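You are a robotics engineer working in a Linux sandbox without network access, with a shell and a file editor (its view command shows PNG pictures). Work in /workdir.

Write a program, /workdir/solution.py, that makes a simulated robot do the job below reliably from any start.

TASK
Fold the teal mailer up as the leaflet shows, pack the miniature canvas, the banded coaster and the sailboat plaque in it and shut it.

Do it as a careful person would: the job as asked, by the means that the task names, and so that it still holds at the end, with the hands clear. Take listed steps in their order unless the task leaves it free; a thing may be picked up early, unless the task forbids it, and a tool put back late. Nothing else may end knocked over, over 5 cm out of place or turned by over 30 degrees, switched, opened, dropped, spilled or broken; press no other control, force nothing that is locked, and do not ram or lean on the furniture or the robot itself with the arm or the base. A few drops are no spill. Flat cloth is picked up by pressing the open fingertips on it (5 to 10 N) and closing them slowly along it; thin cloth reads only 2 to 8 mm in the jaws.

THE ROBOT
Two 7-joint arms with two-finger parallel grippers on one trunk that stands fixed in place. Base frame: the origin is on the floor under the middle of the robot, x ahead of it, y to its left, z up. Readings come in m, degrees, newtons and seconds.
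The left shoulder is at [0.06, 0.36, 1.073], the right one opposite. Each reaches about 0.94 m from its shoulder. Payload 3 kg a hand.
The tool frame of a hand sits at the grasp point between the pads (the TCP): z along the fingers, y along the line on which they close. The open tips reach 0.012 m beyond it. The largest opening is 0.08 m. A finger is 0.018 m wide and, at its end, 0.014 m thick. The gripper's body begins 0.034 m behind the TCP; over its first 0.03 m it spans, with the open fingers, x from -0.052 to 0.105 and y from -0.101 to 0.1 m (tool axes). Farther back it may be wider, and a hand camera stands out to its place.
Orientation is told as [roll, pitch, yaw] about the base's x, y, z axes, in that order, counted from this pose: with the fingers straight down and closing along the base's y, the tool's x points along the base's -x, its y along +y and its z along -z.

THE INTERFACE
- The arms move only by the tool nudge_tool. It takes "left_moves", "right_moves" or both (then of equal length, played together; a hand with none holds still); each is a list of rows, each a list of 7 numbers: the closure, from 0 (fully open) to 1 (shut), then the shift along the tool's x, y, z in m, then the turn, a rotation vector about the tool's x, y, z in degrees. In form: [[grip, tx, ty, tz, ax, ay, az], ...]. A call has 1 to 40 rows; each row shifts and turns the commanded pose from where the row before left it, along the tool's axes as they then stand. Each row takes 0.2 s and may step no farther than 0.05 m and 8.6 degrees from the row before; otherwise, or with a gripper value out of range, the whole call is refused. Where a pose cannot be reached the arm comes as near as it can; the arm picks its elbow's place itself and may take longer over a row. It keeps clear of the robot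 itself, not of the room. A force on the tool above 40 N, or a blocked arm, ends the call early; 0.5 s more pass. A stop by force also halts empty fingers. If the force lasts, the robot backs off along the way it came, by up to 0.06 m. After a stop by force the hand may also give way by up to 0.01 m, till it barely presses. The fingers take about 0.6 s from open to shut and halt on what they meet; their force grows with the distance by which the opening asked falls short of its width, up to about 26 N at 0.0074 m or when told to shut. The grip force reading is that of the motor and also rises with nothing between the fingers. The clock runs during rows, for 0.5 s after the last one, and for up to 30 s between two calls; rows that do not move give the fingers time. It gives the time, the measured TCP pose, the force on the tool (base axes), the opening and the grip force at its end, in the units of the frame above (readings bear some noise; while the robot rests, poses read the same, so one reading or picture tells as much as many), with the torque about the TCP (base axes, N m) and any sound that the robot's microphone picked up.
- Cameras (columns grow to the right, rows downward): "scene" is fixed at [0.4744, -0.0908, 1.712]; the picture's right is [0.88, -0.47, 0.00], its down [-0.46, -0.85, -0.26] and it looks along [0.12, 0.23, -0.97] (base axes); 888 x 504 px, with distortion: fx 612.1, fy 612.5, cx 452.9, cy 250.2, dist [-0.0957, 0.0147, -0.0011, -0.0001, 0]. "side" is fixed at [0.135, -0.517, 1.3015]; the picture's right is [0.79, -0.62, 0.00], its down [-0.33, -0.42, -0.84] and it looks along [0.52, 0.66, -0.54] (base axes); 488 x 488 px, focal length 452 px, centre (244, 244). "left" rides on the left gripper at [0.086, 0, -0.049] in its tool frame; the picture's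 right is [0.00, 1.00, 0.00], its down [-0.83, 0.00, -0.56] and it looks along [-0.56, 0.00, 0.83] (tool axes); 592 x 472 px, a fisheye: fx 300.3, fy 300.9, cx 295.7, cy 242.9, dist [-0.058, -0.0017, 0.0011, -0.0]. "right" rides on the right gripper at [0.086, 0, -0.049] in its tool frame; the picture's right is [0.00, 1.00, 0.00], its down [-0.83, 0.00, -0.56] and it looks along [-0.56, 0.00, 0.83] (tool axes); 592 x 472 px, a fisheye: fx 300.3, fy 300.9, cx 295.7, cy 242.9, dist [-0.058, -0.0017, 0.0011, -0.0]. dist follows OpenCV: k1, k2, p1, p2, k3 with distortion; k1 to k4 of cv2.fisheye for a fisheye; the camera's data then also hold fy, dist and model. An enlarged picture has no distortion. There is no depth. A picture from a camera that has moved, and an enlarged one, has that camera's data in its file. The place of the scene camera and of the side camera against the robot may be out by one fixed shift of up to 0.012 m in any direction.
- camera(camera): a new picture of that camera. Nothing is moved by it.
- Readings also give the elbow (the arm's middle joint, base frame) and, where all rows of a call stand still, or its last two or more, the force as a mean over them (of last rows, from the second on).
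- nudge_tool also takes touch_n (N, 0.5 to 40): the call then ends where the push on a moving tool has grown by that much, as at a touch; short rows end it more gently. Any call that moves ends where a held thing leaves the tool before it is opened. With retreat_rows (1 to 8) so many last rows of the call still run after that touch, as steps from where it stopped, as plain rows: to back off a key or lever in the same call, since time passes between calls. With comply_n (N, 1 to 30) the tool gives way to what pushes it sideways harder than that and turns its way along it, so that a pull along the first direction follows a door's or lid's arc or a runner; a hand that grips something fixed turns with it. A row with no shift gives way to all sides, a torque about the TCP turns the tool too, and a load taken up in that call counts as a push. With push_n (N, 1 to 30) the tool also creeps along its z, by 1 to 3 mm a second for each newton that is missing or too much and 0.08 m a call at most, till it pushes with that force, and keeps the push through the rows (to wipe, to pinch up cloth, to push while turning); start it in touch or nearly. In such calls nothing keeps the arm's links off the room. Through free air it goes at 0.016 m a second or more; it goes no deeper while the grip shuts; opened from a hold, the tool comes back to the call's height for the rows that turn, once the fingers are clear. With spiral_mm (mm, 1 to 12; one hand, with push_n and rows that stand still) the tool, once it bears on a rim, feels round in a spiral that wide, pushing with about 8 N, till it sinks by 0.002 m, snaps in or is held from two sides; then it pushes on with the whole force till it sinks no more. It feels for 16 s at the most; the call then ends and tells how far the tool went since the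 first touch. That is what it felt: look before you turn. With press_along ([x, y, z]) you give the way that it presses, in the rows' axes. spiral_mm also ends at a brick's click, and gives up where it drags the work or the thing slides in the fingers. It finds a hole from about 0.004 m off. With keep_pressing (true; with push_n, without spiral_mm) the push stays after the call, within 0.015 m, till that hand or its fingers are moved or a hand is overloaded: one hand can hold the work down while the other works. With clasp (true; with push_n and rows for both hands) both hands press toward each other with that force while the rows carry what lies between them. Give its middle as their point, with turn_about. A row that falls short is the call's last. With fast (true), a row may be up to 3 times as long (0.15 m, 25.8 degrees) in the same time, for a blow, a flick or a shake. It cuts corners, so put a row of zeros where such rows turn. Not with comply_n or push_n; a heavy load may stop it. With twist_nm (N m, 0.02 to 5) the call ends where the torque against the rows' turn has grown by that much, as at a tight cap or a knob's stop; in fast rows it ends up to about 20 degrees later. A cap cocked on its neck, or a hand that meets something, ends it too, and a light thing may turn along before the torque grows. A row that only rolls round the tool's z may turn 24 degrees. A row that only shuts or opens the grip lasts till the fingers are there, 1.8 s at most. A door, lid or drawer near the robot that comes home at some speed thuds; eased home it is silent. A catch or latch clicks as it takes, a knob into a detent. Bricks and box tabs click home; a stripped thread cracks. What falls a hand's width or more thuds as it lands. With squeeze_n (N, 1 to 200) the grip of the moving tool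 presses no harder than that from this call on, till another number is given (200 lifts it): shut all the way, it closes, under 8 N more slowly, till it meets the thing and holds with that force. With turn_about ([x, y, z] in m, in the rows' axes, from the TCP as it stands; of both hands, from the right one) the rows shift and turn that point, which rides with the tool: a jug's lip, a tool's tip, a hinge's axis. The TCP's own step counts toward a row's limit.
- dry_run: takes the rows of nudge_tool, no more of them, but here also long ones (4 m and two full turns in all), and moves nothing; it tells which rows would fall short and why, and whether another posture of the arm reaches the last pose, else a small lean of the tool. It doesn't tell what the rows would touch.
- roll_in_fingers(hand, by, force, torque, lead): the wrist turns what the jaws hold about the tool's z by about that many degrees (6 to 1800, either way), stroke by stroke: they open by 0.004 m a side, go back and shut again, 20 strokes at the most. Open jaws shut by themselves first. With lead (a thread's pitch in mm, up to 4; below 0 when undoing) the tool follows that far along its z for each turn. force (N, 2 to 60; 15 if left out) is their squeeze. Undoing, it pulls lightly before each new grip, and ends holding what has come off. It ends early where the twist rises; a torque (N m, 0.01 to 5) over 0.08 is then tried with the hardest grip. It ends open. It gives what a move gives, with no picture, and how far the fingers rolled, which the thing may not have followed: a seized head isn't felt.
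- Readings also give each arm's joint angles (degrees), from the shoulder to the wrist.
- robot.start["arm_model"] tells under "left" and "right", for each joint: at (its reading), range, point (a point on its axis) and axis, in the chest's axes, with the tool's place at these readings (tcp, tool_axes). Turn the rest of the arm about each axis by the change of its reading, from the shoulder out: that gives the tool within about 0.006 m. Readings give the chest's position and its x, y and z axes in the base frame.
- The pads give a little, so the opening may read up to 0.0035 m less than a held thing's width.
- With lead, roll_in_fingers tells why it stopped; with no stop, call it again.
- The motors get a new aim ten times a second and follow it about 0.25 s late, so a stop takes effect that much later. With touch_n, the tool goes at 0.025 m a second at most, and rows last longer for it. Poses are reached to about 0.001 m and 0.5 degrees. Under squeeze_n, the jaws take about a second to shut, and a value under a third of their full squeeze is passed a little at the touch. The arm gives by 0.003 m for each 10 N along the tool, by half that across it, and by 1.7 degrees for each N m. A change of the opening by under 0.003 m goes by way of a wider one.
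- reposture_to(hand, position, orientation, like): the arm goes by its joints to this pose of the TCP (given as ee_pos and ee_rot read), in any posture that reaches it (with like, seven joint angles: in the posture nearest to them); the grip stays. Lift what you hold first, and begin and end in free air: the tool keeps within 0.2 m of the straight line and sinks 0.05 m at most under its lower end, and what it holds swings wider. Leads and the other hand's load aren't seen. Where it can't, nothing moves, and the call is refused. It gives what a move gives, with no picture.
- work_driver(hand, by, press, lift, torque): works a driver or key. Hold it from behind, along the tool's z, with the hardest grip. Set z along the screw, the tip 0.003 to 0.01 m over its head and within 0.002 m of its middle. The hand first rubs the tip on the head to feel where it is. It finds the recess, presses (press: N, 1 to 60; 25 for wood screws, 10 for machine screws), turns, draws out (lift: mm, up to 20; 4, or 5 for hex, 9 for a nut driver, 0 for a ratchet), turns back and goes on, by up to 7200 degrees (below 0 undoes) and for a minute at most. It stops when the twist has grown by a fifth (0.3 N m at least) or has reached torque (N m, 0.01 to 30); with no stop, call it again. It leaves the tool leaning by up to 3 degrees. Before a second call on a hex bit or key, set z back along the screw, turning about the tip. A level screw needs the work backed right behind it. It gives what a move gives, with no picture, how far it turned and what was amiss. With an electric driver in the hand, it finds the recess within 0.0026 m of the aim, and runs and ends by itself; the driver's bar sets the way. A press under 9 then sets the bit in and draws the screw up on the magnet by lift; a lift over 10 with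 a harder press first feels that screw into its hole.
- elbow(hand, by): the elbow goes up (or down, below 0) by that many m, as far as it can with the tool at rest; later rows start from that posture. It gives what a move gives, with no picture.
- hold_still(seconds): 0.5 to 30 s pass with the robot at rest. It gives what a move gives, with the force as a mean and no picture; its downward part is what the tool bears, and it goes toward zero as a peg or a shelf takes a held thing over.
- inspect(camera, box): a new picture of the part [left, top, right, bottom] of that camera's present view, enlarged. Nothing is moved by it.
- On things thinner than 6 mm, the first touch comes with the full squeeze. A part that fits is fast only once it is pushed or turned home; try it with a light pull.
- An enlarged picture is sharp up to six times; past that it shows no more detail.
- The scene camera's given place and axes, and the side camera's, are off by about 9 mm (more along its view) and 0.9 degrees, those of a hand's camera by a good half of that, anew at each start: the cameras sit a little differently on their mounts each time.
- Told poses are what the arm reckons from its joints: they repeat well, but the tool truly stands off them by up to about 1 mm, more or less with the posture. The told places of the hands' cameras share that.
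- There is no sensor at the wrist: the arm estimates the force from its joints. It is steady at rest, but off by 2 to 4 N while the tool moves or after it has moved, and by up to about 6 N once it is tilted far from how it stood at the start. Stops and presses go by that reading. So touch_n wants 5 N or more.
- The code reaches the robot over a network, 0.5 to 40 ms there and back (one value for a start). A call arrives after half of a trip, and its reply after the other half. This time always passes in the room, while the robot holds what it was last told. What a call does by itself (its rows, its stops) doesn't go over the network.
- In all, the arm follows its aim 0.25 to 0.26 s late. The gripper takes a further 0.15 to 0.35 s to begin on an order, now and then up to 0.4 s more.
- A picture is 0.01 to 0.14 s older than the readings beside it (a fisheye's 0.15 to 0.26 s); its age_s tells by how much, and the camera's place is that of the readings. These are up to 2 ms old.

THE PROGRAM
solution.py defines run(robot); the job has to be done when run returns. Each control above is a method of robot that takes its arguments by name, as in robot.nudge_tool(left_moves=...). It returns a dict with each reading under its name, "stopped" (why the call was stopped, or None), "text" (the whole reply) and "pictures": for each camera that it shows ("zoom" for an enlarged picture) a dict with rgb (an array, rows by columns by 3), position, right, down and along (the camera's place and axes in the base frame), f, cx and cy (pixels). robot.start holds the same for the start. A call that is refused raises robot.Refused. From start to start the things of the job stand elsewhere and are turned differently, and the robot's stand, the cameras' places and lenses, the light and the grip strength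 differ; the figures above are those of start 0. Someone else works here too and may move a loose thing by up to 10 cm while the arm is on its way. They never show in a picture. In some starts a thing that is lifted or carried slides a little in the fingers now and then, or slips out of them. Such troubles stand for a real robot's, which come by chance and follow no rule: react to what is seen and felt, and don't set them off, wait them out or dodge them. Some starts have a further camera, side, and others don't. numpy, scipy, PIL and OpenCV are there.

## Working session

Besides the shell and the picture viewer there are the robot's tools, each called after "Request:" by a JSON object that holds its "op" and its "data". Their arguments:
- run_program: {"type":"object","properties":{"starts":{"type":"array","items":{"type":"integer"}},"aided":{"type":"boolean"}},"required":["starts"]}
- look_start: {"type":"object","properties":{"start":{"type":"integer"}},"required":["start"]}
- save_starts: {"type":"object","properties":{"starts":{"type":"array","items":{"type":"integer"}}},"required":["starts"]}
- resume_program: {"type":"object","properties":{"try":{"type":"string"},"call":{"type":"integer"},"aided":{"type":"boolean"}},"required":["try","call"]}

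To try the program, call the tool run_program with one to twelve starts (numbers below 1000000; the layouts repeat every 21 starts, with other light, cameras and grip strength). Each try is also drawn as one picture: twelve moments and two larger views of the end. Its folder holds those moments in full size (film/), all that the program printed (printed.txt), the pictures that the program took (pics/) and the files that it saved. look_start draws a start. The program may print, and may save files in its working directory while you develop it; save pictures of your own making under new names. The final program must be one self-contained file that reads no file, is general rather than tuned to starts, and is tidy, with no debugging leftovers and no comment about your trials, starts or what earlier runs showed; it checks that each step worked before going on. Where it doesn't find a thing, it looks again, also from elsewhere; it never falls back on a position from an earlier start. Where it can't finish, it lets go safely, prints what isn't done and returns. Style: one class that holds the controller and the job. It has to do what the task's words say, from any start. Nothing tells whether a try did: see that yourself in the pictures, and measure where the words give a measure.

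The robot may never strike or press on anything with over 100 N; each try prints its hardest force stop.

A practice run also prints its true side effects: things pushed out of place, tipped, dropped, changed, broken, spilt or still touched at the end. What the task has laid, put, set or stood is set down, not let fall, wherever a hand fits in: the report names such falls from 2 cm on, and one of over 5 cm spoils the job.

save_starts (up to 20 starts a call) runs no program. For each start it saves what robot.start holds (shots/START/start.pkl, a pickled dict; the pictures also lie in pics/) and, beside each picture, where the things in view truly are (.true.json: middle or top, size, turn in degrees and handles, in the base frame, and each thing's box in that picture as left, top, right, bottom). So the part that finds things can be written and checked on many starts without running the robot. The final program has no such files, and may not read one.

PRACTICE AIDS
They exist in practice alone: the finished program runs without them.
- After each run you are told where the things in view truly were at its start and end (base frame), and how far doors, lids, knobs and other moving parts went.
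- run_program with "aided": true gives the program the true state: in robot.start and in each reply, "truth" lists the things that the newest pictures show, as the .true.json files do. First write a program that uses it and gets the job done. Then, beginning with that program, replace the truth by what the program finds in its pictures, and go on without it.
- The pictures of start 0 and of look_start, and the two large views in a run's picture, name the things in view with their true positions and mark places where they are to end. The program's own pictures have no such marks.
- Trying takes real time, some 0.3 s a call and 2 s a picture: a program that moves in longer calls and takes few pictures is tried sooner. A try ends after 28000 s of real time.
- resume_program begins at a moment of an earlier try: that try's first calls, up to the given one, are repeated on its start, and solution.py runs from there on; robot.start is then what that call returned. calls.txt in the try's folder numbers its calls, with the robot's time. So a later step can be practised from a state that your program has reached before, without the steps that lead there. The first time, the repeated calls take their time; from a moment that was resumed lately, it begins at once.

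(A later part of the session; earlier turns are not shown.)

```bash
cd /workdir; ls; wc -l src/*.py; cat src/a_head.py src/b_motion.py
```

```text
__pycache__
arm.py
build.py
core.py
dev.py
ed.py
geo.py
lg.sh
lib.py
mont.py
off.py
ortho.py
pics
rect.py
runs
sheet.py
shots
solution.py
src
start0
steps.py
stub.sh
summ.py
t.py
t2.py
t3.py
tr.sh
v
view.py
zooms.py
  148 src/a_head.py
  181 src/b_motion.py
  169 src/c_sight.py
  114 src/d_table.py
  153 src/e_plan.py
   89 src/f_things.py
   80 src/g_blank.py
  162 src/h_walls.py
  105 src/i_sides.py
   99 src/j_pack.py
   99 src/k_lid.py
   43 src/z_run.py
 1442 total
"""Folds the teal mailer, packs the three things in it and shuts it.

Lengths are in mm and angles in degrees. The mailer's frame stands on the table under the middle of
its floor: x points to the lid, y to the left, z up. A hand's pose is
[x, y, z, yaw, lean along x, lean along y, gap between the pads], in the base frame.
k is +1 for the left side (or hand) and -1 for the right one.
"""
import contextlib
import itertools
import re

import cv2
import numpy as np
from scipy import ndimage
from scipy.spatial.transform import Rotation

TABLE = 740.0   # height of the table top
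TIP = 12.4      # from the TCP to the fingertips
CARD = 3.0      # thickness of the card
ROW = 0.2       # seconds that a row of nudge_tool takes
REACH = 760     # from a shoulder to a hand that points down, seen from above
CELL = 2.5      # of the table's maps, which begin at MAP_CORNER
MAP_CORNER, MAP_CELLS = (150, -550), (360, 480)
HAND = {1: 'left', -1: 'right'}
SHOULDER = {1: (60, 360), -1: (60, -360)}
THINGS = {'coaster': (54, 54, 16), 'plaque': (64, 30, 18), 'canvas': (76, 52, 17)}   # in the order of packing
GRIP_TURN = {'coaster': 0, 'plaque': 90, 'canvas': 0}   # from a thing's yaw to the hand's
SPOTS = {'coaster': (7, -36), 'plaque': (-21, -30), 'canvas': (4, 37)}   # where they are set down in the tray
WOOD, TEAL = (190, 165, 130), (20, 75, 85)
OVERHANG = 28   # of the front wall over the table's edge, to get a finger under it
STROKE = 180    # longest slide under the fingertips, which creep on the card
DOWN = np.diag([-1.0, 1.0, -1.0])


def vec(*values):
    return np.array(values, float)


def unit(angle):
    return vec(np.cos(np.radians(angle)), np.sin(np.radians(angle)))


def wrap(angle, period=360):
    return (angle + period / 2) % period - period / 2


def turn(rotation_vector):
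    return Rotation.from_rotvec(rotation_vector, degrees=True).as_matrix()


def spin(angle):
    return turn([0, 0, angle])


def mirrored(half):
    """An outline from its left half."""
    return half + [(x, -y) for x, y in half[::-1]]


def blank_panels():
    """name: (parent, point on its crease, axis of the crease, outline on the flat blank)."""
    panels = {
        'floor': (None, (0, 0), (1, 0), mirrored([(-56.5, 93.3), (56.6, 93.3)])),
        'front': ('floor', (-56.5, 0), (0, 1),
                  mirrored([(-104.5, 0.1), (-107.4, 7.1), (-114.5, 10), (-114.5, 90), (-56.5, 90)])),
        'back': ('floor', (56.6, 0), (0, -1), mirrored([(56.6, 90), (114.6, 90)])),
        'lid': ('back', (114.6, 0), (0, -1), mirrored([(114.6, 82), (224, 82)])),
        'tuck': ('lid', (224, 0), (0, -1), mirrored([(224, 78), (254, 78), (270, 72), (276, 56)])),
    }
    for k in HAND:
        sided = {
            'outer': ('floor', 93.3, [(-58.5, 93.3), (58.5, 93.3), (58.5, 151.3), (-58.5, 151.3)]),
            'rim': (('outer', k), 151.3, [(-56, 151.3), (56, 151.3), (56, 158.1), (-56, 158.1)]),
            'inner': (('rim', k), 158.1, [(-54, 158.1), (54, 158.1), (51, 214.6), (-51, 214.6)]),
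            'front ear': ('front', 90, [(-60, 90), (-113, 90), (-111, 117), (-98, 142.5), (-60, 142.5)]),
            'back ear': ('back', 90, [(60, 90), (113, 90), (111, 117), (98, 142.5), (60, 142.5)]),
            'wing': ('lid', 82, [(117, 82), (121, 98), (137, 115), (165, 131), (200, 131), (218, 82)]),
        }
        for name, (parent, crease, outline) in sided.items():
            panels[name, k] = (parent, (0, crease * k), (k, 0), [(x, y * k) for x, y in outline])
    return panels


def outline_points(outline, step=5):
    """Points along an outline, anticlockwise, at the middle of the card's thickness."""
    corners = np.array(outline, float)
    if cv2.contourArea(corners.astype(np.float32), True) < 0:
        corners = corners[::-1]
    points = np.vstack([np.linspace(a, b, int(np.linalg.norm(b - a) / step) + 1, endpoint=False)
                        for a, b in zip(corners, np.roll(corners, -1, 0))])
    return np.c_[points, np.full(len(points), CARD / 2)]


def details(image, step):
    """Brightness and two colour differences of a picture with step mm to the pixel, less their broad shading."""
    image = image.astype(np.float32) @ np.float32([[1, 1, 1], [1, -1, 0], [0, 1, -1]]).T
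    margin = round(24 / step)
    return cv2.split((image - cv2.GaussianBlur(image, (0, 0), 12 / step))[margin:-margin, margin:-margin])


def painted(name, step, ground):
    """The top face of a thing on a ground of this colour, at step mm to the pixel, with x along the rows."""
    white, yellow = (215, 215, 230), (215, 180, 70)
    length, width = {'coaster': (96, 96), 'plaque': (120, 87), 'canvas': (135, 111)}[name]
    image = np.full((width * 4, length * 4, 3), ground, np.uint8)

    def pixels(points):
        return np.round((np.array(points) + (length / 2, width / 2)) * 4 - 0.5).astype(np.int32)

    def shape(colour, *corners):
        cv2.fillPoly(image, [pixels(corners)], colour)

    def disc(colour, centre, radius):
        shape(colour, *[centre + radius * unit(angle) for angle in range(0, 360, 10)])

    if name == 'coaster':
        blue = (55, 55, 180)
        for colour, radius in ((blue, 27), (white, 22.5), (blue, 17), (yellow, 12.5), (blue, 6.5)):
            disc(colour, (0, 0), radius)
    elif name == 'plaque':
        shape((175, 45, 55), (-32, -15), (32, -15), (32, 15), (-32, 15))
        shape(white, (0, 13), (0, -3.5), (-12, -3.5))
        shape(yellow, (1, 10.5), (1, -3.5), (11, -3.5))
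        shape(white, (-13.5, -5), (13.5, -5), (9, -11), (-9, -11))
    else:
        for y in range(26):
            shape((222 - y // 10, 212 - 1.6 * y, 167 - 2.6 * y), (-38, y - 2), (38, y - 2), (38, 26), (-38, 26))
        shape((55, 80, 180), (-38, -26), (38, -26), (38, -2), (-38, -2))
        shape((65, 65, 90), (-38, -5), (0, -5), (0, 0), (-38, 0))
        disc((205, 70, 55), (15.5, 10.5), 9.3)
    size = round(length / step), round(width / step)
    return cv2.GaussianBlur(cv2.resize(image.astype(np.float32), size, interpolation=cv2.INTER_AREA), (0, 0), 0.7)


PANELS = blank_panels()
OUTLINES = {name: outline_points(panel[3]) for name, panel in PANELS.items()}
# What the mailer covers of the table: as a flat blank, with front and back wall up, and as a tray with its lid upright.
FLAT = outline_points(mirrored([(-114.5, 110), (-98, 143), (-58, 143), (-52, 217), (52, 217), (58, 143), (98, 143),
                                (200, 131), (224, 80), (260, 78), (276, 56)]), 12)
WALLED = outline_points(mirrored([(-60, 143), (-52, 217), (52, 217), (60, 143)]), 12)
TRAY = outline_points(mirrored([(-60, 96), (50, 96), (55, 131), (75, 131)]), 12)
BODY = outline_points(mirrored([(-105, 15), (-20, 25), (-20, 100), (20, 100), (20, 25), (52, 20)]), 20)   # of a hand




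class Blocked(RuntimeError):
    """A move ended before its goal."""
class MailerJob:
    """The controller (motion, sight, planning) and the job. A step that fails raises RuntimeError."""

    def __init__(self, robot):
        self.robot = robot
        self.now = robot.start
        self.gap = {k: 80.0 for k in HAND}
        self.mounts = {name: np.zeros(6) for name in ('left', 'right', 'scene')}
        self.state = {'x': 0.0, 'y': 0.0, 'yaw': 0.0}   # the mailer's place, and each crease's angle
        self.things = {}                                # name: [x, y, yaw] on the table
        self.edges = []                                 # the table's edges: (inward normal, offset)
        self.room = None                                # map of the distance to the nearest fixed obstacle
        self.brink = self.pinned = self.bench = None    # the mailer's places, see plan_places
        self.lead = -1                                  # the hand that works the front wall
        self.packed = []

    # ------------------------------------------------------------------ poses

    @staticmethod
    def axes(pose):
        return turn([-pose[5], pose[4], 0]) @ spin(pose[3]) @ DOWN

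    @staticmethod
    def posed(position, axes, yaw_near, gap):
        """The pose with these tool axes, its yaw unwrapped to near yaw_near."""
        up = -axes[:, 2]
        level = np.hypot(*up[:2])
        lean = up[:2] / max(level, 1e-9) * np.degrees(np.arctan2(level, up[2]))
        upright = turn([-lean[1], lean[0], 0]).T @ axes @ DOWN
        yaw = np.degrees(np.arctan2(upright[1, 0], upright[0, 0]))
        return vec(*position, yaw_near + wrap(yaw - yaw_near), *lean, gap)

    @staticmethod
    def raised(pose, height):
        return pose + vec(0, 0, height, 0, 0, 0, 0)

    @staticmethod
    def opened(pose, gap):
        return vec(*pose[:6], gap)

    @staticmethod
    def bearing(k, place):
        return np.degrees(np.arctan2(place[1] - SHOULDER[k][1], place[0] - SHOULDER[k][0]))

    @staticmethod
    def unfolded(k, pose):
        """The pose moved ahead as far as the arm needs in order not to fold up."""
        nearest = SHOULDER[k][0] + np.sqrt(max(385**2 - (pose[1] - SHOULDER[k][1])**2, 0))
        return vec(max(pose[0], nearest, 360), *pose[1:])

    def reading(self, k, name):
        return np.array(self.now[f'{HAND[k]}_{name}'])

    def where(self, k):
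        position = self.reading(k, 'ee_pos') * 1000
        axes = Rotation.from_euler('xyz', self.reading(k, 'ee_rot'), degrees=True).as_matrix() @ DOWN
        return self.posed(position, axes, self.bearing(k, position) + k * self.reading(k, 'joint angles')[6], self.gap[k])

    def world(self, point):
        return vec(self.state['x'], self.state['y'], TABLE) + spin(self.state['yaw']) @ vec(*point)

    def local(self, point):
        return spin(-self.state['yaw']) @ (vec(*point) - vec(self.state['x'], self.state['y'], TABLE))

    def over(self, place, height, yaw, lean=(0, 0), gap=80, point=(0, 0, TIP)):
        """The pose that puts this point of the tool at a height over a place on the table."""
        pose = vec(0, 0, 0, yaw, *lean, gap)
        pose[:3] = vec(*place[:2], TABLE + height) - self.axes(pose) @ point
        return pose

    def pose(self, at, yaw, lean=(0, 0), gap=0, point=(0, 0, TIP)):
        """The pose that puts this point of the tool at a point of the mailer's frame."""
        heading = self.state['yaw']
        return self.over(self.world(at), at[2], yaw + heading, spin(heading)[:2, :2] @ lean, gap, point)

    def turned(self, pose, about, by):
        """The pose carried round a point of the mailer's frame by a rotation vector of that frame."""
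        rotation, centre = turn(spin(self.state['yaw']) @ by), self.world(about)
        return self.posed(centre + rotation @ (pose[:3] - centre), rotation @ self.axes(pose), pose[3], pose[6])

    # ------------------------------------------------------------------ motion

    def rows(self, ways, speed, rate):
        """nudge_tool rows through the hands' waypoints, and the number of the waypoint that each heads for."""
        rows, heading = {k: [] for k in ways}, []
        last = {k: self.where(k) for k in ways}
        for i in range(max(map(len, ways.values()))):
            goal = {k: way[min(i, len(way) - 1)] for k, way in ways.items()}
            seconds = max(max(np.linalg.norm((goal[k] - last[k])[:3]) / speed,
                              np.linalg.norm((goal[k] - last[k])[3:6]) / rate) for k in ways)
            count = max(1, int(seconds / ROW + 0.999))
            for k in ways:
                poses = np.linspace(last[k], goal[k], count + 1)
                for a, b in zip(poses, poses[1:]):
                    axes = self.axes(a)
                    row = (np.clip(1 - goal[k][6] / 80, 0, 1), *(axes.T @ (b - a)[:3] / 1000),
                           *Rotation.from_matrix(axes.T @ self.axes(b)).as_rotvec(degrees=True))
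                    rows[k].append([float(value) for value in row])
            heading += [i] * count
            last = goal
        return rows, heading

    def move(self, ways, speed=180, rate=40, carrying=False, **options):
        """Moves hands, {k: pose or list of poses}, in step with each other. Returns whether a touch stopped them."""
        ways = {k: list(way) if np.ndim(way) == 2 else [way] for k, way in ways.items()}
        rows, heading = self.rows(ways, speed, rate)
        for first in range(0, len(heading), 40):
            self.now = self.robot.nudge_tool(**{f'{HAND[k]}_moves': rows[k][first:first + 40] for k in ways}, **options)
            stop = self.now['stopped'] or ''
            row = re.search(r'row (\d+)', self.now['text']) if stop else None
            reached = heading[min(first + (int(row[1]) if row else 40), len(heading)) - 1]
            for k, way in ways.items():
                self.gap[k] = way[min(reached, len(way) - 1)][6]
            if 'left the tool' in stop and not carrying:
                rest = {k: way[min(reached, len(way) - 1):] for k, way in ways.items()}
                return self.move(rest, speed, rate, **options)
            if 'as much as was asked' in stop:
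                return True
            if stop:
                raise Blocked(stop)
        if 'out of reach' in self.now['text'] and any(np.linalg.norm((self.where(k) - ways[k][-1])[:3]) > 8 for k in ways):
            raise Blocked('a pose was out of reach')
        return False

    def stay(self, k, seconds, gap=None, **options):
        pose = self.opened(self.where(k), self.gap[k] if gap is None else gap)
        self.move({k: [pose] * round(seconds / ROW)}, **options)

    def wait(self, seconds):
        self.now = self.robot.hold_still(seconds=seconds)

    def downward(self, k):
        return [float(value) for value in self.axes(self.where(k)).T @ vec(0, 0, -1)]

    def press(self, k, pose, force):
        """Sets the fingertips down at pose and leaves them pressing."""
        self.move({k: self.raised(pose, 5)}, 60)
        self.move({k: self.raised(pose, -5)}, 5, touch_n=6)
        self.stay(k, 1.2, push_n=force, keep_pressing=True, press_along=self.downward(k))

    def lift(self, k, height):
        pose = self.where(k)
        with contextlib.suppress(Blocked):
            self.move({k: self.raised(pose, 8)}, 40)
        self.move({k: self.raised(pose, height)})

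    def travel(self, k, goal, height=110):
        """Goes to goal by way of this height of the fingertips."""
        ends = [self.raised(pose, max(TABLE + TIP + height - pose[2], 0)) for pose in (self.where(k), goal)]
        self.move({k: ends + [goal]}, 220)

    def twisted(self, k, limit):
        return abs(self.reading(k, 'joint angles')[2]) > limit

    def untwist(self, k):
        """Brings the elbow back to the top, which keeps the arm off its joints' ends and off the other arm."""
        if self.twisted(k, 40):
            self.now = self.robot.elbow(hand=HAND[k], by=0.3)
        if self.twisted(k, 90):
            here = self.where(k)
            self.rest(k)
            self.travel(k, here, 250)

    def rest(self, *hands):
        """Takes hands up and aside, out of the scene camera's view."""
        for k in hands:
            goal = self.over((610, 460 * k), 280, -45 * k, (0, 10 * k))
            if np.linalg.norm((goal - self.where(k))[:6]) > 10:
                self.move({k: [self.raised(self.where(k), max(TABLE + 265 - self.where(k)[2], 0)), goal]}, 220)
            if self.twisted(k, 30):
                self.now = self.robot.reposture_to(hand=HAND[k], position=self.reading(k, 'ee_pos').tolist(),
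                                                   orientation=self.reading(k, 'ee_rot').tolist(),
                                                   like=[0, 6, -10, 118, 10, 60, -62])

    def pinch(self, k, way):
        """Follows way with open fingers, shuts them at its end and checks that they hold card."""
        self.move({k: way})
        self.move({k: self.opened(way[-1], 0)})
        if not 1.2 < self.reading(k, 'opening') * 1000 < 6:
            raise RuntimeError('the fingers did not get hold of the card')
```

```bash
cd /workdir; cat src/c_sight.py src/d_table.py
```

```text
    # ------------------------------------------------------------------ sight

    def project(self, picture, points, mount=None):
        """Pixels of points of the base frame; mount is the camera's shift and turn off its told place."""
        mount = self.mounts[picture['name']] if mount is None else mount
        axes = np.array([picture['right'], picture['down'], picture['along']]).T
        x, y, z = (((points - picture['position'] * 1000) @ axes - mount[:3]) @ turn(mount[3:])).T
        d = picture['dist']
        if picture.get('model') == 'fisheye':
            r = np.hypot(x, y) + 1e-9
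            t = np.minimum(np.arctan2(r, z), 1.7)
            scale = t * (1 + d[0] * t**2 + d[1] * t**4 + d[2] * t**6 + d[3] * t**8) / r
            a, b = x * scale, y * scale
        else:
            a, b = x / z, y / z
            r2 = np.minimum(a * a + b * b, 1.5)
            scale = 1 + d[0] * r2 + d[1] * r2**2 + d[4] * r2**3
            a, b = (a * scale + 2 * d[2] * a * b + d[3] * (r2 + 2 * a * a),
                    b * scale + d[2] * (r2 + 2 * b * b) + 2 * d[3] * a * b)
        return np.c_[picture['f'] * a + picture['cx'], picture['fy'] * b + picture['cy']]

    def prepared(self, name, picture):
        """The picture with its colour measures."""
        smooth = cv2.GaussianBlur(picture['rgb'].astype(np.float32), (0, 0), 0.7)
        red, green, blue = smooth.transpose(2, 0, 1)
        lit = ndimage.binary_fill_holes(smooth.sum(2) > 45)
        teal = (green - red) / (green + red + 12) - np.maximum((blue - green) / (blue + green + 12) - 0.15, 0) * 3
        valid = cv2.erode(lit.astype(np.float32), np.ones((7, 7)), borderValue=0)
        clear = valid.copy()
        if name != 'scene':
            clear[int(picture['cy'] + 0.25 * picture['f']):] = 0   # the hand's own fingers
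        return dict(picture, name=name, position=np.array(picture['position']), smooth=smooth, teal=teal,
                    contrast=green - red, valid=valid, clear=clear)

    @staticmethod
    def sample(image, pixels):
        pixels = pixels.astype(np.float32)
        return cv2.remap(image, pixels[..., 0], pixels[..., 1], cv2.INTER_LINEAR)

    @staticmethod
    def placed_panels(state):
        """Rotation and offset, into the base frame, of each panel of a mailer in this state."""
        placed = {None: (spin(state['yaw']), vec(state['x'], state['y'], TABLE))}
        for name, (parent, crease, axis, _) in PANELS.items():
            rotation, offset = placed[parent]
            fold, crease = turn(vec(*axis, 0) * state.get(name, 0)), vec(*crease, CARD / 2)
            placed[name] = rotation @ fold, rotation @ (crease - fold @ crease) + offset
        return placed

    def faces(self, picture, placed):
        """The outline of the face that each panel shows to the camera, and whether that is its inner face."""
        outlines, inner = [], []
        for name, points in OUTLINES.items():
            rotation, offset = placed[name]
            points = points @ rotation.T + offset
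            side = np.sign((picture['position'] * 1000 - points[0]) @ rotation[:, 2])
            outlines.append(points + side * CARD / 2 * rotation[:, 2])
            inner.append(side)
        return outlines, inner

    def match_outline(self, picture, state, mount, reach):
        """For the points on the model's silhouette: index, normal, and the teal edge within reach (else NaN)."""
        outlines, inner = self.faces(picture, self.placed_panels(state))
        polygons = [self.project(picture, points, mount) for points in outlines]
        mask = np.zeros(picture['teal'].shape, np.uint8)
        for polygon in polygons:
            cv2.fillPoly(mask, [np.round(polygon * 16).astype(np.int32)], 1, shift=4)
        pixels = np.vstack(polygons)
        along = np.vstack([(np.roll(p, -1, 0) - np.roll(p, 1, 0)) * side for p, side in zip(polygons, inner)])
        normals = along[:, ::-1] * [-1, 1] / (np.linalg.norm(along, axis=1)[:, None] + 1e-9)

        def profile(image, offsets):
            return self.sample(image, pixels[:, None] + normals[:, None] * offsets[..., None])

        cover = profile(mask, vec(-3.5, -2, 2, 3.5, 5))
        index = np.flatnonzero((cover == [1, 1, 0, 0, 0]).all(1) & (profile(picture['valid'], vec(0))[:, 0] > 0.9))
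        pixels, normals = pixels[index], normals[index]
        if not len(index):
            return index, normals, pixels
        offsets = np.arange(-reach - 3, reach + 3.1)
        teal = profile(picture['teal'], offsets) > 0.2
        edge = teal[:, :-5] & teal[:, 1:-4] & teal[:, 2:-3] & ~teal[:, 3:-2] & ~teal[:, 4:-1] & ~teal[:, 5:]
        cost = np.where(edge, np.abs(offsets[2:-3] + 0.5), np.inf)
        shift = offsets[2:-3][cost.argmin(1)] + 0.5
        level = profile(picture['contrast'], shift[:, None] + np.linspace(-3, 3, 13))
        drop = level[:, :2].mean(1) - level[:, -2:].mean(1)
        share = (level[:, 2:-2].mean(1) - level[:, -2:].mean(1)) / np.maximum(drop, 1)
        found = pixels + normals * (shift + (np.clip(share, 0, 1) - 0.5) * 4.5)[:, None]
        sideways = self.sample(picture['contrast'], found[:, None] + (normals[:, ::-1] * [-1, 1])[:, None] * vec(-2, 2)[:, None])
        found[~edge.any(1) | (drop < 10) | (np.abs(sideways[:, 1] - sideways[:, 0]) > 0.6 * drop)] = np.nan
        return index, normals, found

    def fit(self, pictures, state, spread, calibrate=False, reaches=(24, 24, 18, 12, 8, 5, 3, 3)):
        """Fits the state's entries named in spread (their expected error) to the teal outlines.

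        Returns the state and, for each panel, how many of its silhouette points were met and how many there are.
        """
        names, cameras = list(spread), sorted({p['name'] for p in pictures}) if calibrate else []
        sigma = np.concatenate([[spread[n] for n in names]] + [
            np.repeat((9, 0.9) if camera == 'scene' else (5, 0.5), 3) for camera in cameras])
        prior = np.concatenate([[state.get(n, 0) for n in names]] + [np.zeros(6) for _ in cameras])

        def unpack(values):
            mounts = dict(zip(cameras, values[len(names):].reshape(-1, 6)))
            return {**state, **dict(zip(names, values))}, {**self.mounts, **mounts}

        def misses(values, matches):
            trial, mounts = unpack(values)
            placed = self.placed_panels(trial)
            return np.concatenate([
                ((found - self.project(p, np.vstack(self.faces(p, placed)[0])[index], mounts[p['name']])) * normals).sum(1)
                for p, (index, normals, found) in zip(pictures, matches)])

        values = prior.astype(float)
        for reach in reaches:
            trial, mounts = unpack(values)
            matches = [self.match_outline(p, trial, mounts[p['name']], reach) for p in pictures]
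            miss = misses(values, matches)
            seen = np.isfinite(miss)
            slope = np.array([(miss - misses(values + step * 1e-3, matches))[seen] / 1e-3 for step in np.diag(sigma)]).T
            step = np.zeros(len(values))
            for _ in range(6):
                weight = 1 / (1 + ((miss[seen] - slope @ step) / (0.3 * reach))**2)**2 / (1 + 0.3 * reach)**2
                step = np.linalg.solve(slope.T @ (slope * weight[:, None]) + np.eye(len(values)),
                                       slope.T @ (miss[seen] * weight) + (prior - values) / sigma)
            values = values + step * sigma
        met = np.abs(misses(values, matches)) < 2
        owner = np.repeat(np.arange(len(PANELS)), [len(points) for points in OUTLINES.values()])
        owner = np.concatenate([owner[index] for index, _, _ in matches])
        state, self.mounts = unpack(values)
        return state, {name: (met[owner == i].sum(), (owner == i).sum()) for i, name in enumerate(PANELS)}


    def measure(self, cameras, expected=None, drift=6):
        """Measures the mailer's place and creases; expected gives the likely angles of those just worked on."""
        expected = expected or {}
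        pictures = self.snap(*cameras)
        state = {**self.state, **{name: angles[0] for name, angles in expected.items()}}
        spread = {'x': drift, 'y': drift, 'yaw': drift / 2, **{
            name: 15 if name in expected else 4 if name in self.state else 0.5 for name in PANELS if name != 'floor'}}

        def attempt(start):
            fitted, met = self.fit(pictures, start, spread)
            hits, count = np.sum(list(met.values()), 0)
            return hits / max(count, 200), {name: fitted[name] for name in start}

        share, state = attempt(state)
        for name, angles in expected.items():
            for angle in angles[1:]:
                other, guess = attempt({**state, name: angle})
                if other > share + 0.015:
                    share, state = other, guess
        if share > 0.35:
            self.state = state
        return share > 0.35

    def viewpoint(self, k, height=190, x=-30):
        return self.unfolded(k, self.pose((x, 180 * k, height), -90 * k, (0, 15 * k), 80))

    def look(self, hands, expected=None, drift=6, height=190, x=-30):
        """Takes these hands beside the mailer and measures it, from other places if need be."""
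        for back, up in ((0, 0), (40, 40), (-30, 80)):
            self.move({k: self.viewpoint(k, height + up, x - back) for k in hands})
            for k in hands:
                self.untwist(k)
            if self.measure([HAND[k] for k in hands] + ['scene'], expected, drift):
                return
            drift += 10
        raise RuntimeError('the mailer was lost from sight')
    # ------------------------------------------------------------------ the table

    def snap(self, *cameras):
        self.wait(0.5)
        return [self.prepared(name, self.robot.camera(camera=name)['pictures'][name]) for name in cameras]

    def top_view(self, picture, layer, centre, size, step, height, yaw=0):
        """A layer of the picture laid on the level plane at this height; rows run along y, columns along x."""
        x, y = np.meshgrid(*[(np.arange(n) - (n - 1) / 2) * step for n in size])
        points = np.c_[x.ravel(), y.ravel(), np.zeros(x.size)] @ spin(yaw).T + vec(*centre[:2], TABLE + height)
        return self.sample(picture[layer], self.project(picture, points).reshape(*x.shape, 2))

    def table_map(self, picture, layer):
        centre = vec(*MAP_CORNER) + (vec(*MAP_CELLS) - 1) / 2 * CELL
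        return self.top_view(picture, layer, centre, MAP_CELLS, CELL, 0)

    @staticmethod
    def cells(points):
        return (np.asarray(points)[..., :2] - MAP_CORNER) / CELL

    def footprint(self, state):
        """The mailer seen from above, as a mask on the table's map."""
        mask = np.zeros(MAP_CELLS[::-1], np.uint8)
        for name, (rotation, offset) in self.placed_panels(state).items():
            if name:
                cv2.fillPoly(mask, [np.round(self.cells(OUTLINES[name] @ rotation.T + offset)).astype(np.int32)], 1)
        return mask

    def find_blank(self, pictures):
        """The flat blank's rough place, and how well it matches there (0 to 1)."""
        seen = sum(self.table_map(p, 'valid') for p in pictures)
        teal = sum(self.table_map(p, 'valid') * (self.table_map(p, 'teal') > 0.2) for p in pictures)
        teal = cv2.resize(np.minimum(2 * teal / np.maximum(seen, 1), 1), None, fx=0.5, fy=0.5, interpolation=cv2.INTER_AREA)
        teal = np.pad(teal, 62)
        best = []
        for yaw in range(-180, 180, 3):
            middle = dict(x=MAP_CORNER[0] + 124.5 * CELL, y=MAP_CORNER[1] + 124.5 * CELL, yaw=yaw)
            shape = cv2.resize(self.footprint(middle)[:250, :250].astype(np.float32), (125, 125), interpolation=cv2.INTER_AREA)
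            kernel = 2 * shape - cv2.dilate(shape, np.ones((13, 13)))
            _, score, _, cell = cv2.minMaxLoc(cv2.matchTemplate(teal, kernel, cv2.TM_CCORR) / shape.sum())
            best.append((score, *(MAP_CORNER + (vec(*cell) * 2 + 0.5) * CELL), yaw))
        score, x, y, yaw = max(best)
        return dict(x=x, y=y, yaw=yaw), score

    def find_thing(self, name, pictures, near=None, radius=130, height=0, ground=WOOD):
        """Place [x, y, yaw] of a thing that stands at this height, by its top face; None if it is not seen."""
        height += THINGS[name][2]
        centre, radius = ((600, 0), 450) if near is None else (near, radius)

        def search(picture, centre, radius, step, yaws):
            face, found = painted(name, step, ground), []
            size = np.array(face.shape[1::-1]) + 2 * round(radius / step)
            for yaw in yaws if name != 'coaster' else [0]:
                view = self.top_view(picture, 'smooth', centre, size, step, height, yaw)
                scores = np.mean([cv2.matchTemplate(seen, wanted, cv2.TM_CCOEFF_NORMED)
                                  for seen, wanted in zip(details(view, step), details(face, step))], 0)
                _, score, _, cell = cv2.minMaxLoc(scores * (scores < 0.99))
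                offset = (vec(*cell) - (len(scores) - 1) / 2) * step
                found.append((score, *(centre[:2] + spin(yaw)[:2, :2] @ offset), yaw))
            return max(found)

        found = []
        for picture in pictures:
            _, x, y, yaw = search(picture, vec(*centre), radius, 3, range(0, 360, 10))
            _, x, y, yaw = search(picture, vec(x, y), 6, 1, yaw + np.arange(-9, 10, 3))
            found.append(search(picture, vec(x, y), 1.5, 0.5, yaw + np.arange(-2, 2.1)))
        score, *place = max(found)
        self.score = score
        return vec(*place) if score > (0.66 if radius > 100 else 0.55) else None

    def map_table(self, pictures):
        """Finds the table's edges and what stands on it, from the colour of the wood round the blank."""
        blank = self.footprint(self.state)
        apart = ndimage.distance_transform_edt(1 - blank) * CELL
        votes, voters = 0, 0
        for picture in pictures:
            colour, valid = self.table_map(picture, 'smooth') + 1, self.table_map(picture, 'clear') > 0.9
            ring = valid & (apart > 8) & (apart < 60) & (colour[..., 0] > 1.1 * colour[..., 2])
            if ring.sum() > 300:
                ratio = np.log(colour / np.median(colour[ring], 0))
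                wood = ((abs(ratio[..., 0] - ratio[..., 2]) < 0.2) & (abs(ratio[..., 0] - ratio[..., 1]) < 0.08)
                        & (abs(ratio[..., 1]) < 0.5))
                votes, voters = votes + (wood & valid), voters + valid
        if not np.any(votes):
            raise RuntimeError('the table was not seen')
        wood = ndimage.binary_opening(votes > 0.55 * voters, np.ones((5, 5)))
        labels, _ = ndimage.label(wood | (apart < 8))
        wood &= labels == labels[blank > 0][0]
        rim = np.argwhere(wood & ~ndimage.binary_erosion(wood))[:, ::-1] * CELL + MAP_CORNER

        def edge(angle):
            depth = rim @ unit(angle)
            offset = np.median(depth[depth < np.percentile(depth, 1) + 6])
            return (abs(depth - offset) < 3).sum(), unit(angle), offset

        angle = max(np.arange(-45, 45, 0.5), key=lambda a: sum(edge(a + turned)[0] for turned in (-90, 0, 90)))
        edges = [edge(angle + turned) for turned in (-90, 0, 90)]
        self.edges = [(normal, offset) for count, normal, offset in edges if count * CELL > 120]
        places = np.stack(np.meshgrid(*map(np.arange, MAP_CELLS)), -1) * CELL + MAP_CORNER
        free = (votes > 0.25 * voters) | (apart < 12) | (self.support(places) < 12)
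        for name, place in self.things.items():
            free |= self.thing_distance(name, place, places) < 22
        blocked = ndimage.binary_opening(~free, np.ones((5, 5))) | (places[..., 0] < 185)
        self.room = (ndimage.distance_transform_edt(~blocked) * CELL).astype(np.float32)

    def support(self, points):
        """How far points lie inside the table's edges."""
        return np.min([points[..., :2] @ normal - offset for normal, offset in self.edges], 0)

    @staticmethod
    def thing_distance(name, place, points):
        inside = abs((points[..., :2] - place[:2]) @ spin(place[2])[:2, :2]) - vec(*THINGS[name][:2]) / 2
        return np.linalg.norm(np.maximum(inside, 0), axis=-1)
```

```bash
cd /workdir; cat src/e_plan.py src/f_things.py src/g_blank.py
```

```text
    # ------------------------------------------------------------------ planning

    @staticmethod
    def grid():
        return np.stack(np.meshgrid(np.arange(300, 801, 10.0), np.arange(-350, 351, 10.0)), -1)

    @staticmethod
    def spread(points, places, yaw):
        """Points of the mailer's frame for each of the mailer's places."""
        return places[..., None, :2] + np.array(points, float)[:, :2] @ spin(yaw)[:2, :2].T

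    def room_at(self, points):
        return ndimage.map_coordinates(self.room, np.moveaxis(self.cells(points), -1, 0)[::-1], order=0, mode='nearest')

    def crowding(self, outline, places, yaw, margin=20):
        """Cost of the mailer's places: high where its outline nears a fixture, lower where it nears a thing."""
        points = self.spread(np.vstack([outline, outline[::3] * 0.7, outline[::6] * 0.4]), places, yaw)
        cost = 40 * np.maximum(margin - self.room_at(points).min(-1), 0) + 20 * (self.room_at(points) == 0).sum(-1)
        for name, place in self.things.items():
            cost += 7 * np.maximum(16 - self.thing_distance(name, place, points).min(-1), 0)
        return cost

    def overhang(self, points, places, yaw, margin):
        return 40 * np.maximum(margin - self.support(self.spread(points, places, yaw)).min(-1), 0)

    def stretch(self, k, points):
        """How far points are outside the zone in which hand k works well."""
        distance = np.linalg.norm(points - SHOULDER[k], axis=-1)
        return np.max([0 * distance, distance - REACH, 340 - points[..., 0], -k * points[..., 1] - 260], 0)

    def best_place(self, cost, ideal, yaw=0):
        places = self.grid()
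        x, y = places.reshape(-1, 2)[np.argmin(cost(places) + np.linalg.norm(places - ideal[:2], axis=-1))]
        return vec(x, y, yaw)

    def plan_places(self):
        """Where the mailer is to lie: over the edge for the front wall, then for the back wall, then for the rest."""
        holds = mirrored([(-60, 95), (-55, 190), (55, 190)])
        hands = mirrored([(-30, 250), (30, 250), (110, 200), (180, 140), (180, 50)])
        self.bench = self.best_place(
            lambda p: self.crowding(WALLED, p, 0) + self.overhang(holds, p, 0, 12) + 2 * np.maximum(530 - p[..., 0], 0)
            + 40 * np.maximum(10 - self.room_at(self.spread(hands, p, 0)).min(-1), 0),
            vec(560, 80))
        options = []
        for normal, offset in self.edges:
            yaw = np.degrees(np.arctan2(normal[1], normal[0]))
            if abs(yaw) < 60:
                lead = 1 if yaw < -20 else -1
                places = normal * (offset + 114.5 - OVERHANG) + np.arange(-900, 900, 10)[:, None] * unit(yaw + 90)
                cost = (self.crowding(FLAT, places, yaw) + self.overhang(mirrored([(0, 100), (140, 100)]), places, yaw, 12)
                        + 40 * self.stretch(-lead, self.spread([(94, -140 * lead)], places, yaw)[:, 0])
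                        + 0.5 * np.linalg.norm(places - self.bench[:2], axis=1)
                        + np.linalg.norm(places - self.place()[:2], axis=1) + 2 * abs(wrap(yaw - self.state['yaw'])))
                options.append((cost.min(), lead, *places[cost.argmin()], yaw))
        if not options:
            raise RuntimeError('no table edge faces the robot')
        _, self.lead, *brink = min(options)
        self.brink, yaw = vec(*brink), brink[2]

        def pinning(places):
            pin, swing = np.moveaxis(self.spread([(215, -130 * self.lead), (160, 100 * self.lead)], places, yaw), -2, 0)
            return (self.crowding(FLAT, places, yaw) + self.overhang(mirrored([(-20, 50), (196, 110)]), places, yaw, 12)
                    + 40 * (self.stretch(-self.lead, pin) + self.stretch(self.lead, swing))
                    + 20 * np.maximum(5 - self.hand_room(pin, yaw + 180), 0))

        self.pinned = self.best_place(pinning, self.brink, yaw)

    def place(self):
        return vec(self.state['x'], self.state['y'], self.state['yaw'])

    def slide_path(self, goal):
        """The cheapest way for the flat blank from where it lies to goal, as places at most 5 degrees apart."""
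        start, places, options = self.place(), self.grid(), []
        short = wrap(goal[2] - start[2])
        steps = np.linalg.norm(np.mgrid[-2:3, -2:3], axis=0) * 10
        for turning in [short] + [short - 360 * np.sign(short)] * int(abs(short) > 100):
            yaws = start[2] + np.r_[np.zeros(3), np.linspace(0, turning, int(abs(turning) / 5) + 2), np.full(3, turning)]
            totals = [5 * np.linalg.norm(places - start[:2], axis=-1)]
            for yaw in yaws:
                cost = 0.25 * self.crowding(FLAT[::2], places, yaw) + self.overhang([(0, 0), (60, 0)], places, yaw, 60) / 10
                totals.append(ndimage.grey_erosion(totals[-1], structure=-steps**2 / 15, mode='nearest') + cost + 10)
            final = totals[-1] + 5 * np.linalg.norm(places - goal[:2], axis=-1)
            path = [places.reshape(-1, 2)[final.argmin()]]
            for total in totals[-2:0:-1]:
                apart = places - path[-1]
                cost = total + (apart**2).sum(-1) / 15 + 1e9 * (abs(apart).max(-1) > 21)
                path.append(places.reshape(-1, 2)[cost.argmin()])
            path = np.vstack([start[:2], path[::-1], goal[:2]])
            path[1:-1] = ndimage.uniform_filter1d(path, 3, axis=0)[1:-1]
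            options.append((final.min(), np.c_[path, np.r_[yaws[0], yaws, yaws[-1]]]))
        return min(options, key=lambda option: option[0])[1]

    def swept(self, legs):
        """Map of the distance to the ground that the mailer covers on legs, given as (outline, places)."""
        mask = np.zeros(MAP_CELLS[::-1], np.uint8)
        for outline, places in legs:
            for a, b in zip(places, places[1:]):
                for place in np.linspace(a, b, int(np.linalg.norm((b - a) * (1, 1, 4)) / 10) + 2):
                    cv2.fillPoly(mask, [np.round(self.cells(self.spread(outline, place, place[2]))).astype(np.int32)], 1)
        return ndimage.distance_transform_edt(1 - mask) * CELL

    def hand_room(self, places, yaw):
        """The room round the body of a hand that points down."""
        return self.room_at(self.spread(BODY, places, yaw)).min(-1)

    def parking(self, name, apart):
        """A free place for a thing off the mailer's way; apart is the map from swept()."""
        places, options = self.grid(), []
        for yaw in range(-90, 90, 15):
            length, width, _ = THINGS[name]
            outline = outline_points(mirrored([(-length / 2, width / 2), (length / 2, width / 2)]), 12)
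            points = self.spread(outline, places, yaw)
            gap = ndimage.map_coordinates(apart, np.moveaxis(self.cells(points), -1, 0)[::-1], order=0, mode='nearest')
            cost = (30 * np.maximum(20 - gap.min(-1), 0) + self.overhang(outline, places, yaw, 12)
                    + 40 * self.stretch(-1, places) + 2 * np.maximum(270 - np.linalg.norm(places - self.bench[:2], axis=-1), 0)
                    + 20 * np.maximum(20 - self.hand_room(places, yaw + GRIP_TURN[name]), 0) + 20 * np.maximum(70 - self.room_at(places), 0)
                    + 0.3 * np.linalg.norm(places - self.things[name][:2], axis=-1) + 0.3 * abs(wrap(yaw + GRIP_TURN[name], 180)))
            for other, place in self.things.items():
                if other != name:
                    cost += 60 * np.maximum(30 - self.thing_distance(other, place, points).min(-1), 0)
                    cost += 1e4 * (np.linalg.norm(places - place[:2], axis=-1) < 50)
            options.append((cost.min(), *places.reshape(-1, 2)[cost.argmin()], yaw))
        return vec(*min(options)[1:])

    def in_the_way(self):
        """The things that the mailer would meet on its way to the bench, and the map of that way."""
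        apart = self.swept([(FLAT, self.slide_path(self.brink)), (FLAT, [self.brink, self.pinned]),
                            (WALLED, [self.pinned, self.bench])])
        covered = np.argwhere(apart == 0)[:, ::-1] * CELL + MAP_CORNER
        return [name for name, place in self.things.items() if self.thing_distance(name, place, covered).min() < 5], apart

    def plan_stroke(self, path):
        """Hand and poses that slide the blank as far along path as one stroke can, pressing on a side wall."""
        options = []
        for k, side, heading in itertools.product(HAND, HAND, range(-450, 451, 180)):
            poses, length = [], 0
            for place in path:
                yaw = place[2] + heading
                spot, *fingers = self.spread([(0, 122 * side), (55, 122 * side), (-55, 122 * side)], place, place[2])
                if (self.stretch(k, spot) > 0 or self.support(np.array(fingers)).min() < 12 or length > STROKE
                        or not -190 < k * (yaw - self.bearing(k, spot)) < 80 or self.hand_room(spot, yaw) < 5):
                    break
                pose = self.over(spot, CARD, yaw, 16 * unit(yaw), 80, (-9, 0, TIP))
                length += np.linalg.norm((pose - poses[-1])[:4]) if poses else 0
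                poses.append(pose)
            if len(poses) > 1:
                middle = np.mean(poses, 0)
                comfort = k * (middle[1] - 100) / 300 - abs(k * middle[3] + 50) / 200
                options.append((len(poses) + comfort, k, poses))
        if not options:
            raise RuntimeError('the blank lies out of reach')
        return max(options, key=lambda option: option[0])[1:]


    # ------------------------------------------------------------------ the things

    def search_thing(self, name):
        """Looks for a thing all over the table: with the scene camera, then from several places."""
        self.rest(1, -1)
        place = self.find_thing(name, self.snap('scene', 'right', 'left'))
        for spot in ((420, -120), (600, -120), (560, 120), (420, 200)):
            if place is None:
                self.travel(-1, self.over(spot, 280, 0), 280)
                place = self.find_thing(name, self.snap('right'))
        if place is None:
            raise RuntimeError(f'the {name} was not found')
        self.things[name] = place

    def grip_pose(self, name, place, height):
        """The right hand's pose over a thing, turned so that its fingers are clear of the other things."""
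        width = THINGS[name][GRIP_TURN[name] == 0]
        gap = min(width + 18, 80)
        yaws = np.arange(-60, 91, 15) if name == 'coaster' else [wrap(place[2] + GRIP_TURN[name] - 20, 180) + 20]

        def cost(yaw):
            fingers = self.spread(mirrored([(-9, gap / 2 + 14), (9, gap / 2 + 14), (0, gap / 2)]), place, yaw)
            apart = min([self.thing_distance(other, at, fingers).min() for other, at in self.things.items()
                         if other != name] + [self.hand_room(place, yaw), 15])
            return abs(yaw) - 20 * apart

        return self.over(place, height, min(yaws, key=cost), gap=gap)

    def approach(self, name):
        """Brings the right hand just over a thing, following it if it has been moved."""
        self.travel(-1, self.grip_pose(name, self.things[name], 110), 240)
        for _ in range(6):
            last, place = self.things[name], self.find_thing(name, self.snap('right'), self.things[name])
            if place is None:
                self.search_thing(name)
                self.travel(-1, self.grip_pose(name, self.things[name], 110), 240)
                continue
            self.things[name] = place
            if np.linalg.norm((place - last)[:2]) < 5 and self.where(-1)[2] < TABLE + 70:
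                return
            self.move({-1: self.grip_pose(name, place, 34)})
        raise RuntimeError(f'the hand did not get over the {name}')

    def holds(self, name):
        return abs(self.reading(-1, 'opening') * 1000 + 1 - THINGS[name][GRIP_TURN[name] == 0]) < 4.5

    def pick(self, name):
        """Takes a thing from the table. Returns whether the fingers hold it."""
        self.approach(name)
        pose = self.grip_pose(name, self.things[name], 3)
        self.move({-1: self.raised(pose, 24)})
        if not self.move({-1: pose}, 14, touch_n=9):
            self.move({-1: self.opened(pose, 0)})
            if self.holds(name) and self.carry(name, [self.opened(self.raised(pose, 26), 0)]):
                return True
        self.stay(-1, 0.8, pose[6])
        self.lift(-1, 60)
        return False

    def carry(self, name, way, speed=140, **options):
        """Moves the hand that holds a thing. Returns whether it still holds it."""
        try:
            self.move({-1: way}, speed, carrying=True, **options)
        except Blocked as error:
            if 'left the tool' not in str(error):
                raise
            return False
        return self.holds(name)

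    def set_down(self, name, pose, gap):
        """Lowers the held thing to pose, or till it bears, and lets go. Returns whether it was held till then."""
        held = self.carry(name, [self.raised(pose, 12)], 60) and self.carry(name, [self.raised(pose, -2)], 8, touch_n=6)
        self.stay(-1, 0.8, gap)
        return held

    def park(self, name, apart):
        """Sets a thing down off the mailer's way."""
        self.rest(1)
        for _ in range(4):
            if self.pick(name):
                place, here = self.parking(name, apart), self.where(-1)
                goal = self.over(place, 3, wrap(place[2] + GRIP_TURN[name] - 20, 180) + 20, gap=0)
                gap = self.grip_pose(name, place, 0)[6]
                if self.carry(name, [self.raised(goal, here[2] - goal[2])]) and self.set_down(name, goal, gap):
                    self.things[name] = place
                    return self.lift(-1, 60)
                self.things[name][:2] = self.where(-1)[:2]
        raise RuntimeError(f'the {name} could not be moved out of the way')

    # ------------------------------------------------------------------ the flat blank

    def survey(self):
        """Looks at the table from several sides; finds the blank, the cameras' errors, the things and the room."""
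        pictures = [self.prepared(name, self.now['pictures'][name]) for name in self.mounts]
        for _ in range(3):
            self.state, score = self.find_blank(pictures)
            middle = self.world((60, 0, 0))[:2] if score > 0.4 else vec(520, 100)
            beside = {k: self.unfolded(k, self.over(middle + (-50, 190 * k), 270, -90 * k, (0, 12 * k))) for k in HAND}
            self.move(beside)
            pictures += self.snap('left', 'right')
            self.state, score = self.find_blank(pictures)
            if score > 0.65:
                break
        else:
            raise RuntimeError('the mailer was not found')
        middle, close = self.world((60, 0, 0))[:2], []
        for k in HAND:
            self.move({k: self.unfolded(k, self.over(middle + (-110, 60 * k), 230, 0, (0, 12 * k)))})
            pictures += self.snap(HAND[k])
            self.move({k: self.unfolded(k, self.over(middle + (-50, 110 * k), 140, -45 * k, (0, 20 * k)))})
            close += self.snap(HAND[k])
            self.rest(k)
        pictures = pictures[3:] + self.snap('scene')
        spread = {'x': 15, 'y': 15, 'yaw': 5, **{name: 0.5 for name in PANELS if name != 'floor'}}
        state, _ = self.fit(pictures + close, self.state, spread, calibrate=True)
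        self.state = {name: state[name] for name in self.state}
        for name in THINGS:
            place = self.find_thing(name, [pictures[-1], pictures[-2]])
            if place is None:
                self.search_thing(name)
            else:
                self.things[name] = place
        self.map_table(pictures)

    def see_blank(self, k):
        """Finds the flat blank anew, with the scene camera and with hand k's."""
        for view in range(3):
            if view < 2:
                spot = self.world((60, 0, 0))[:2] + (-60, (130 + 80 * view) * k)
                self.travel(k, self.unfolded(k, self.over(spot, 230, -70 * k, (0, 12 * k))))
            else:
                self.rest(1, -1)
            pictures = self.snap(HAND[k], 'scene')
            state, score = self.find_blank(pictures)
            if score > 0.6:
                self.state, _ = self.fit(pictures, state, {'x': 10, 'y': 10, 'yaw': 4})
                return
        raise RuntimeError('the blank was lost from sight')

    def clear_way(self):
        """Plans the mailer's places and moves the things that lie on its way."""
        for _ in range(5):
            self.plan_places()
            names, apart = self.in_the_way()
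            if not names:
                return
            for name in names:
                self.park(name, apart)

    def slide_to_brink(self):
        """Slides the blank under the fingertips till its front wall overhangs the table's edge."""
        for _ in range(12):
            miss = self.local((*self.brink[:2], TABLE))
            if abs(miss[0]) < 6 and abs(miss[1]) < 25 and abs(wrap(self.brink[2] - self.state['yaw'])) < 4:
                return
            k, poses = self.plan_stroke(self.slide_path(self.brink))
            creep = (poses[-1] - poses[max(len(poses) - 12, 0)]) * vec(1, 1, 0, 1, 0, 0, 0)
            poses.append(poses[-1] + creep * min(0.3, 15 / (np.linalg.norm(creep) + 1e-9)))
            self.rest(-k)
            self.travel(k, self.raised(poses[0], 25))
            self.press(k, poses[0], 9)
            sunk = self.where(k)[2] - poses[0][2]
            with contextlib.suppress(Blocked):
                self.move({k: [self.raised(pose, sunk) for pose in poses[:1] + poses]}, 55, 25,
                          push_n=9, press_along=self.downward(k))
            self.lift(k, 40)
            self.see_blank(k)
        raise RuntimeError('the blank could not be slid to the edge')
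```

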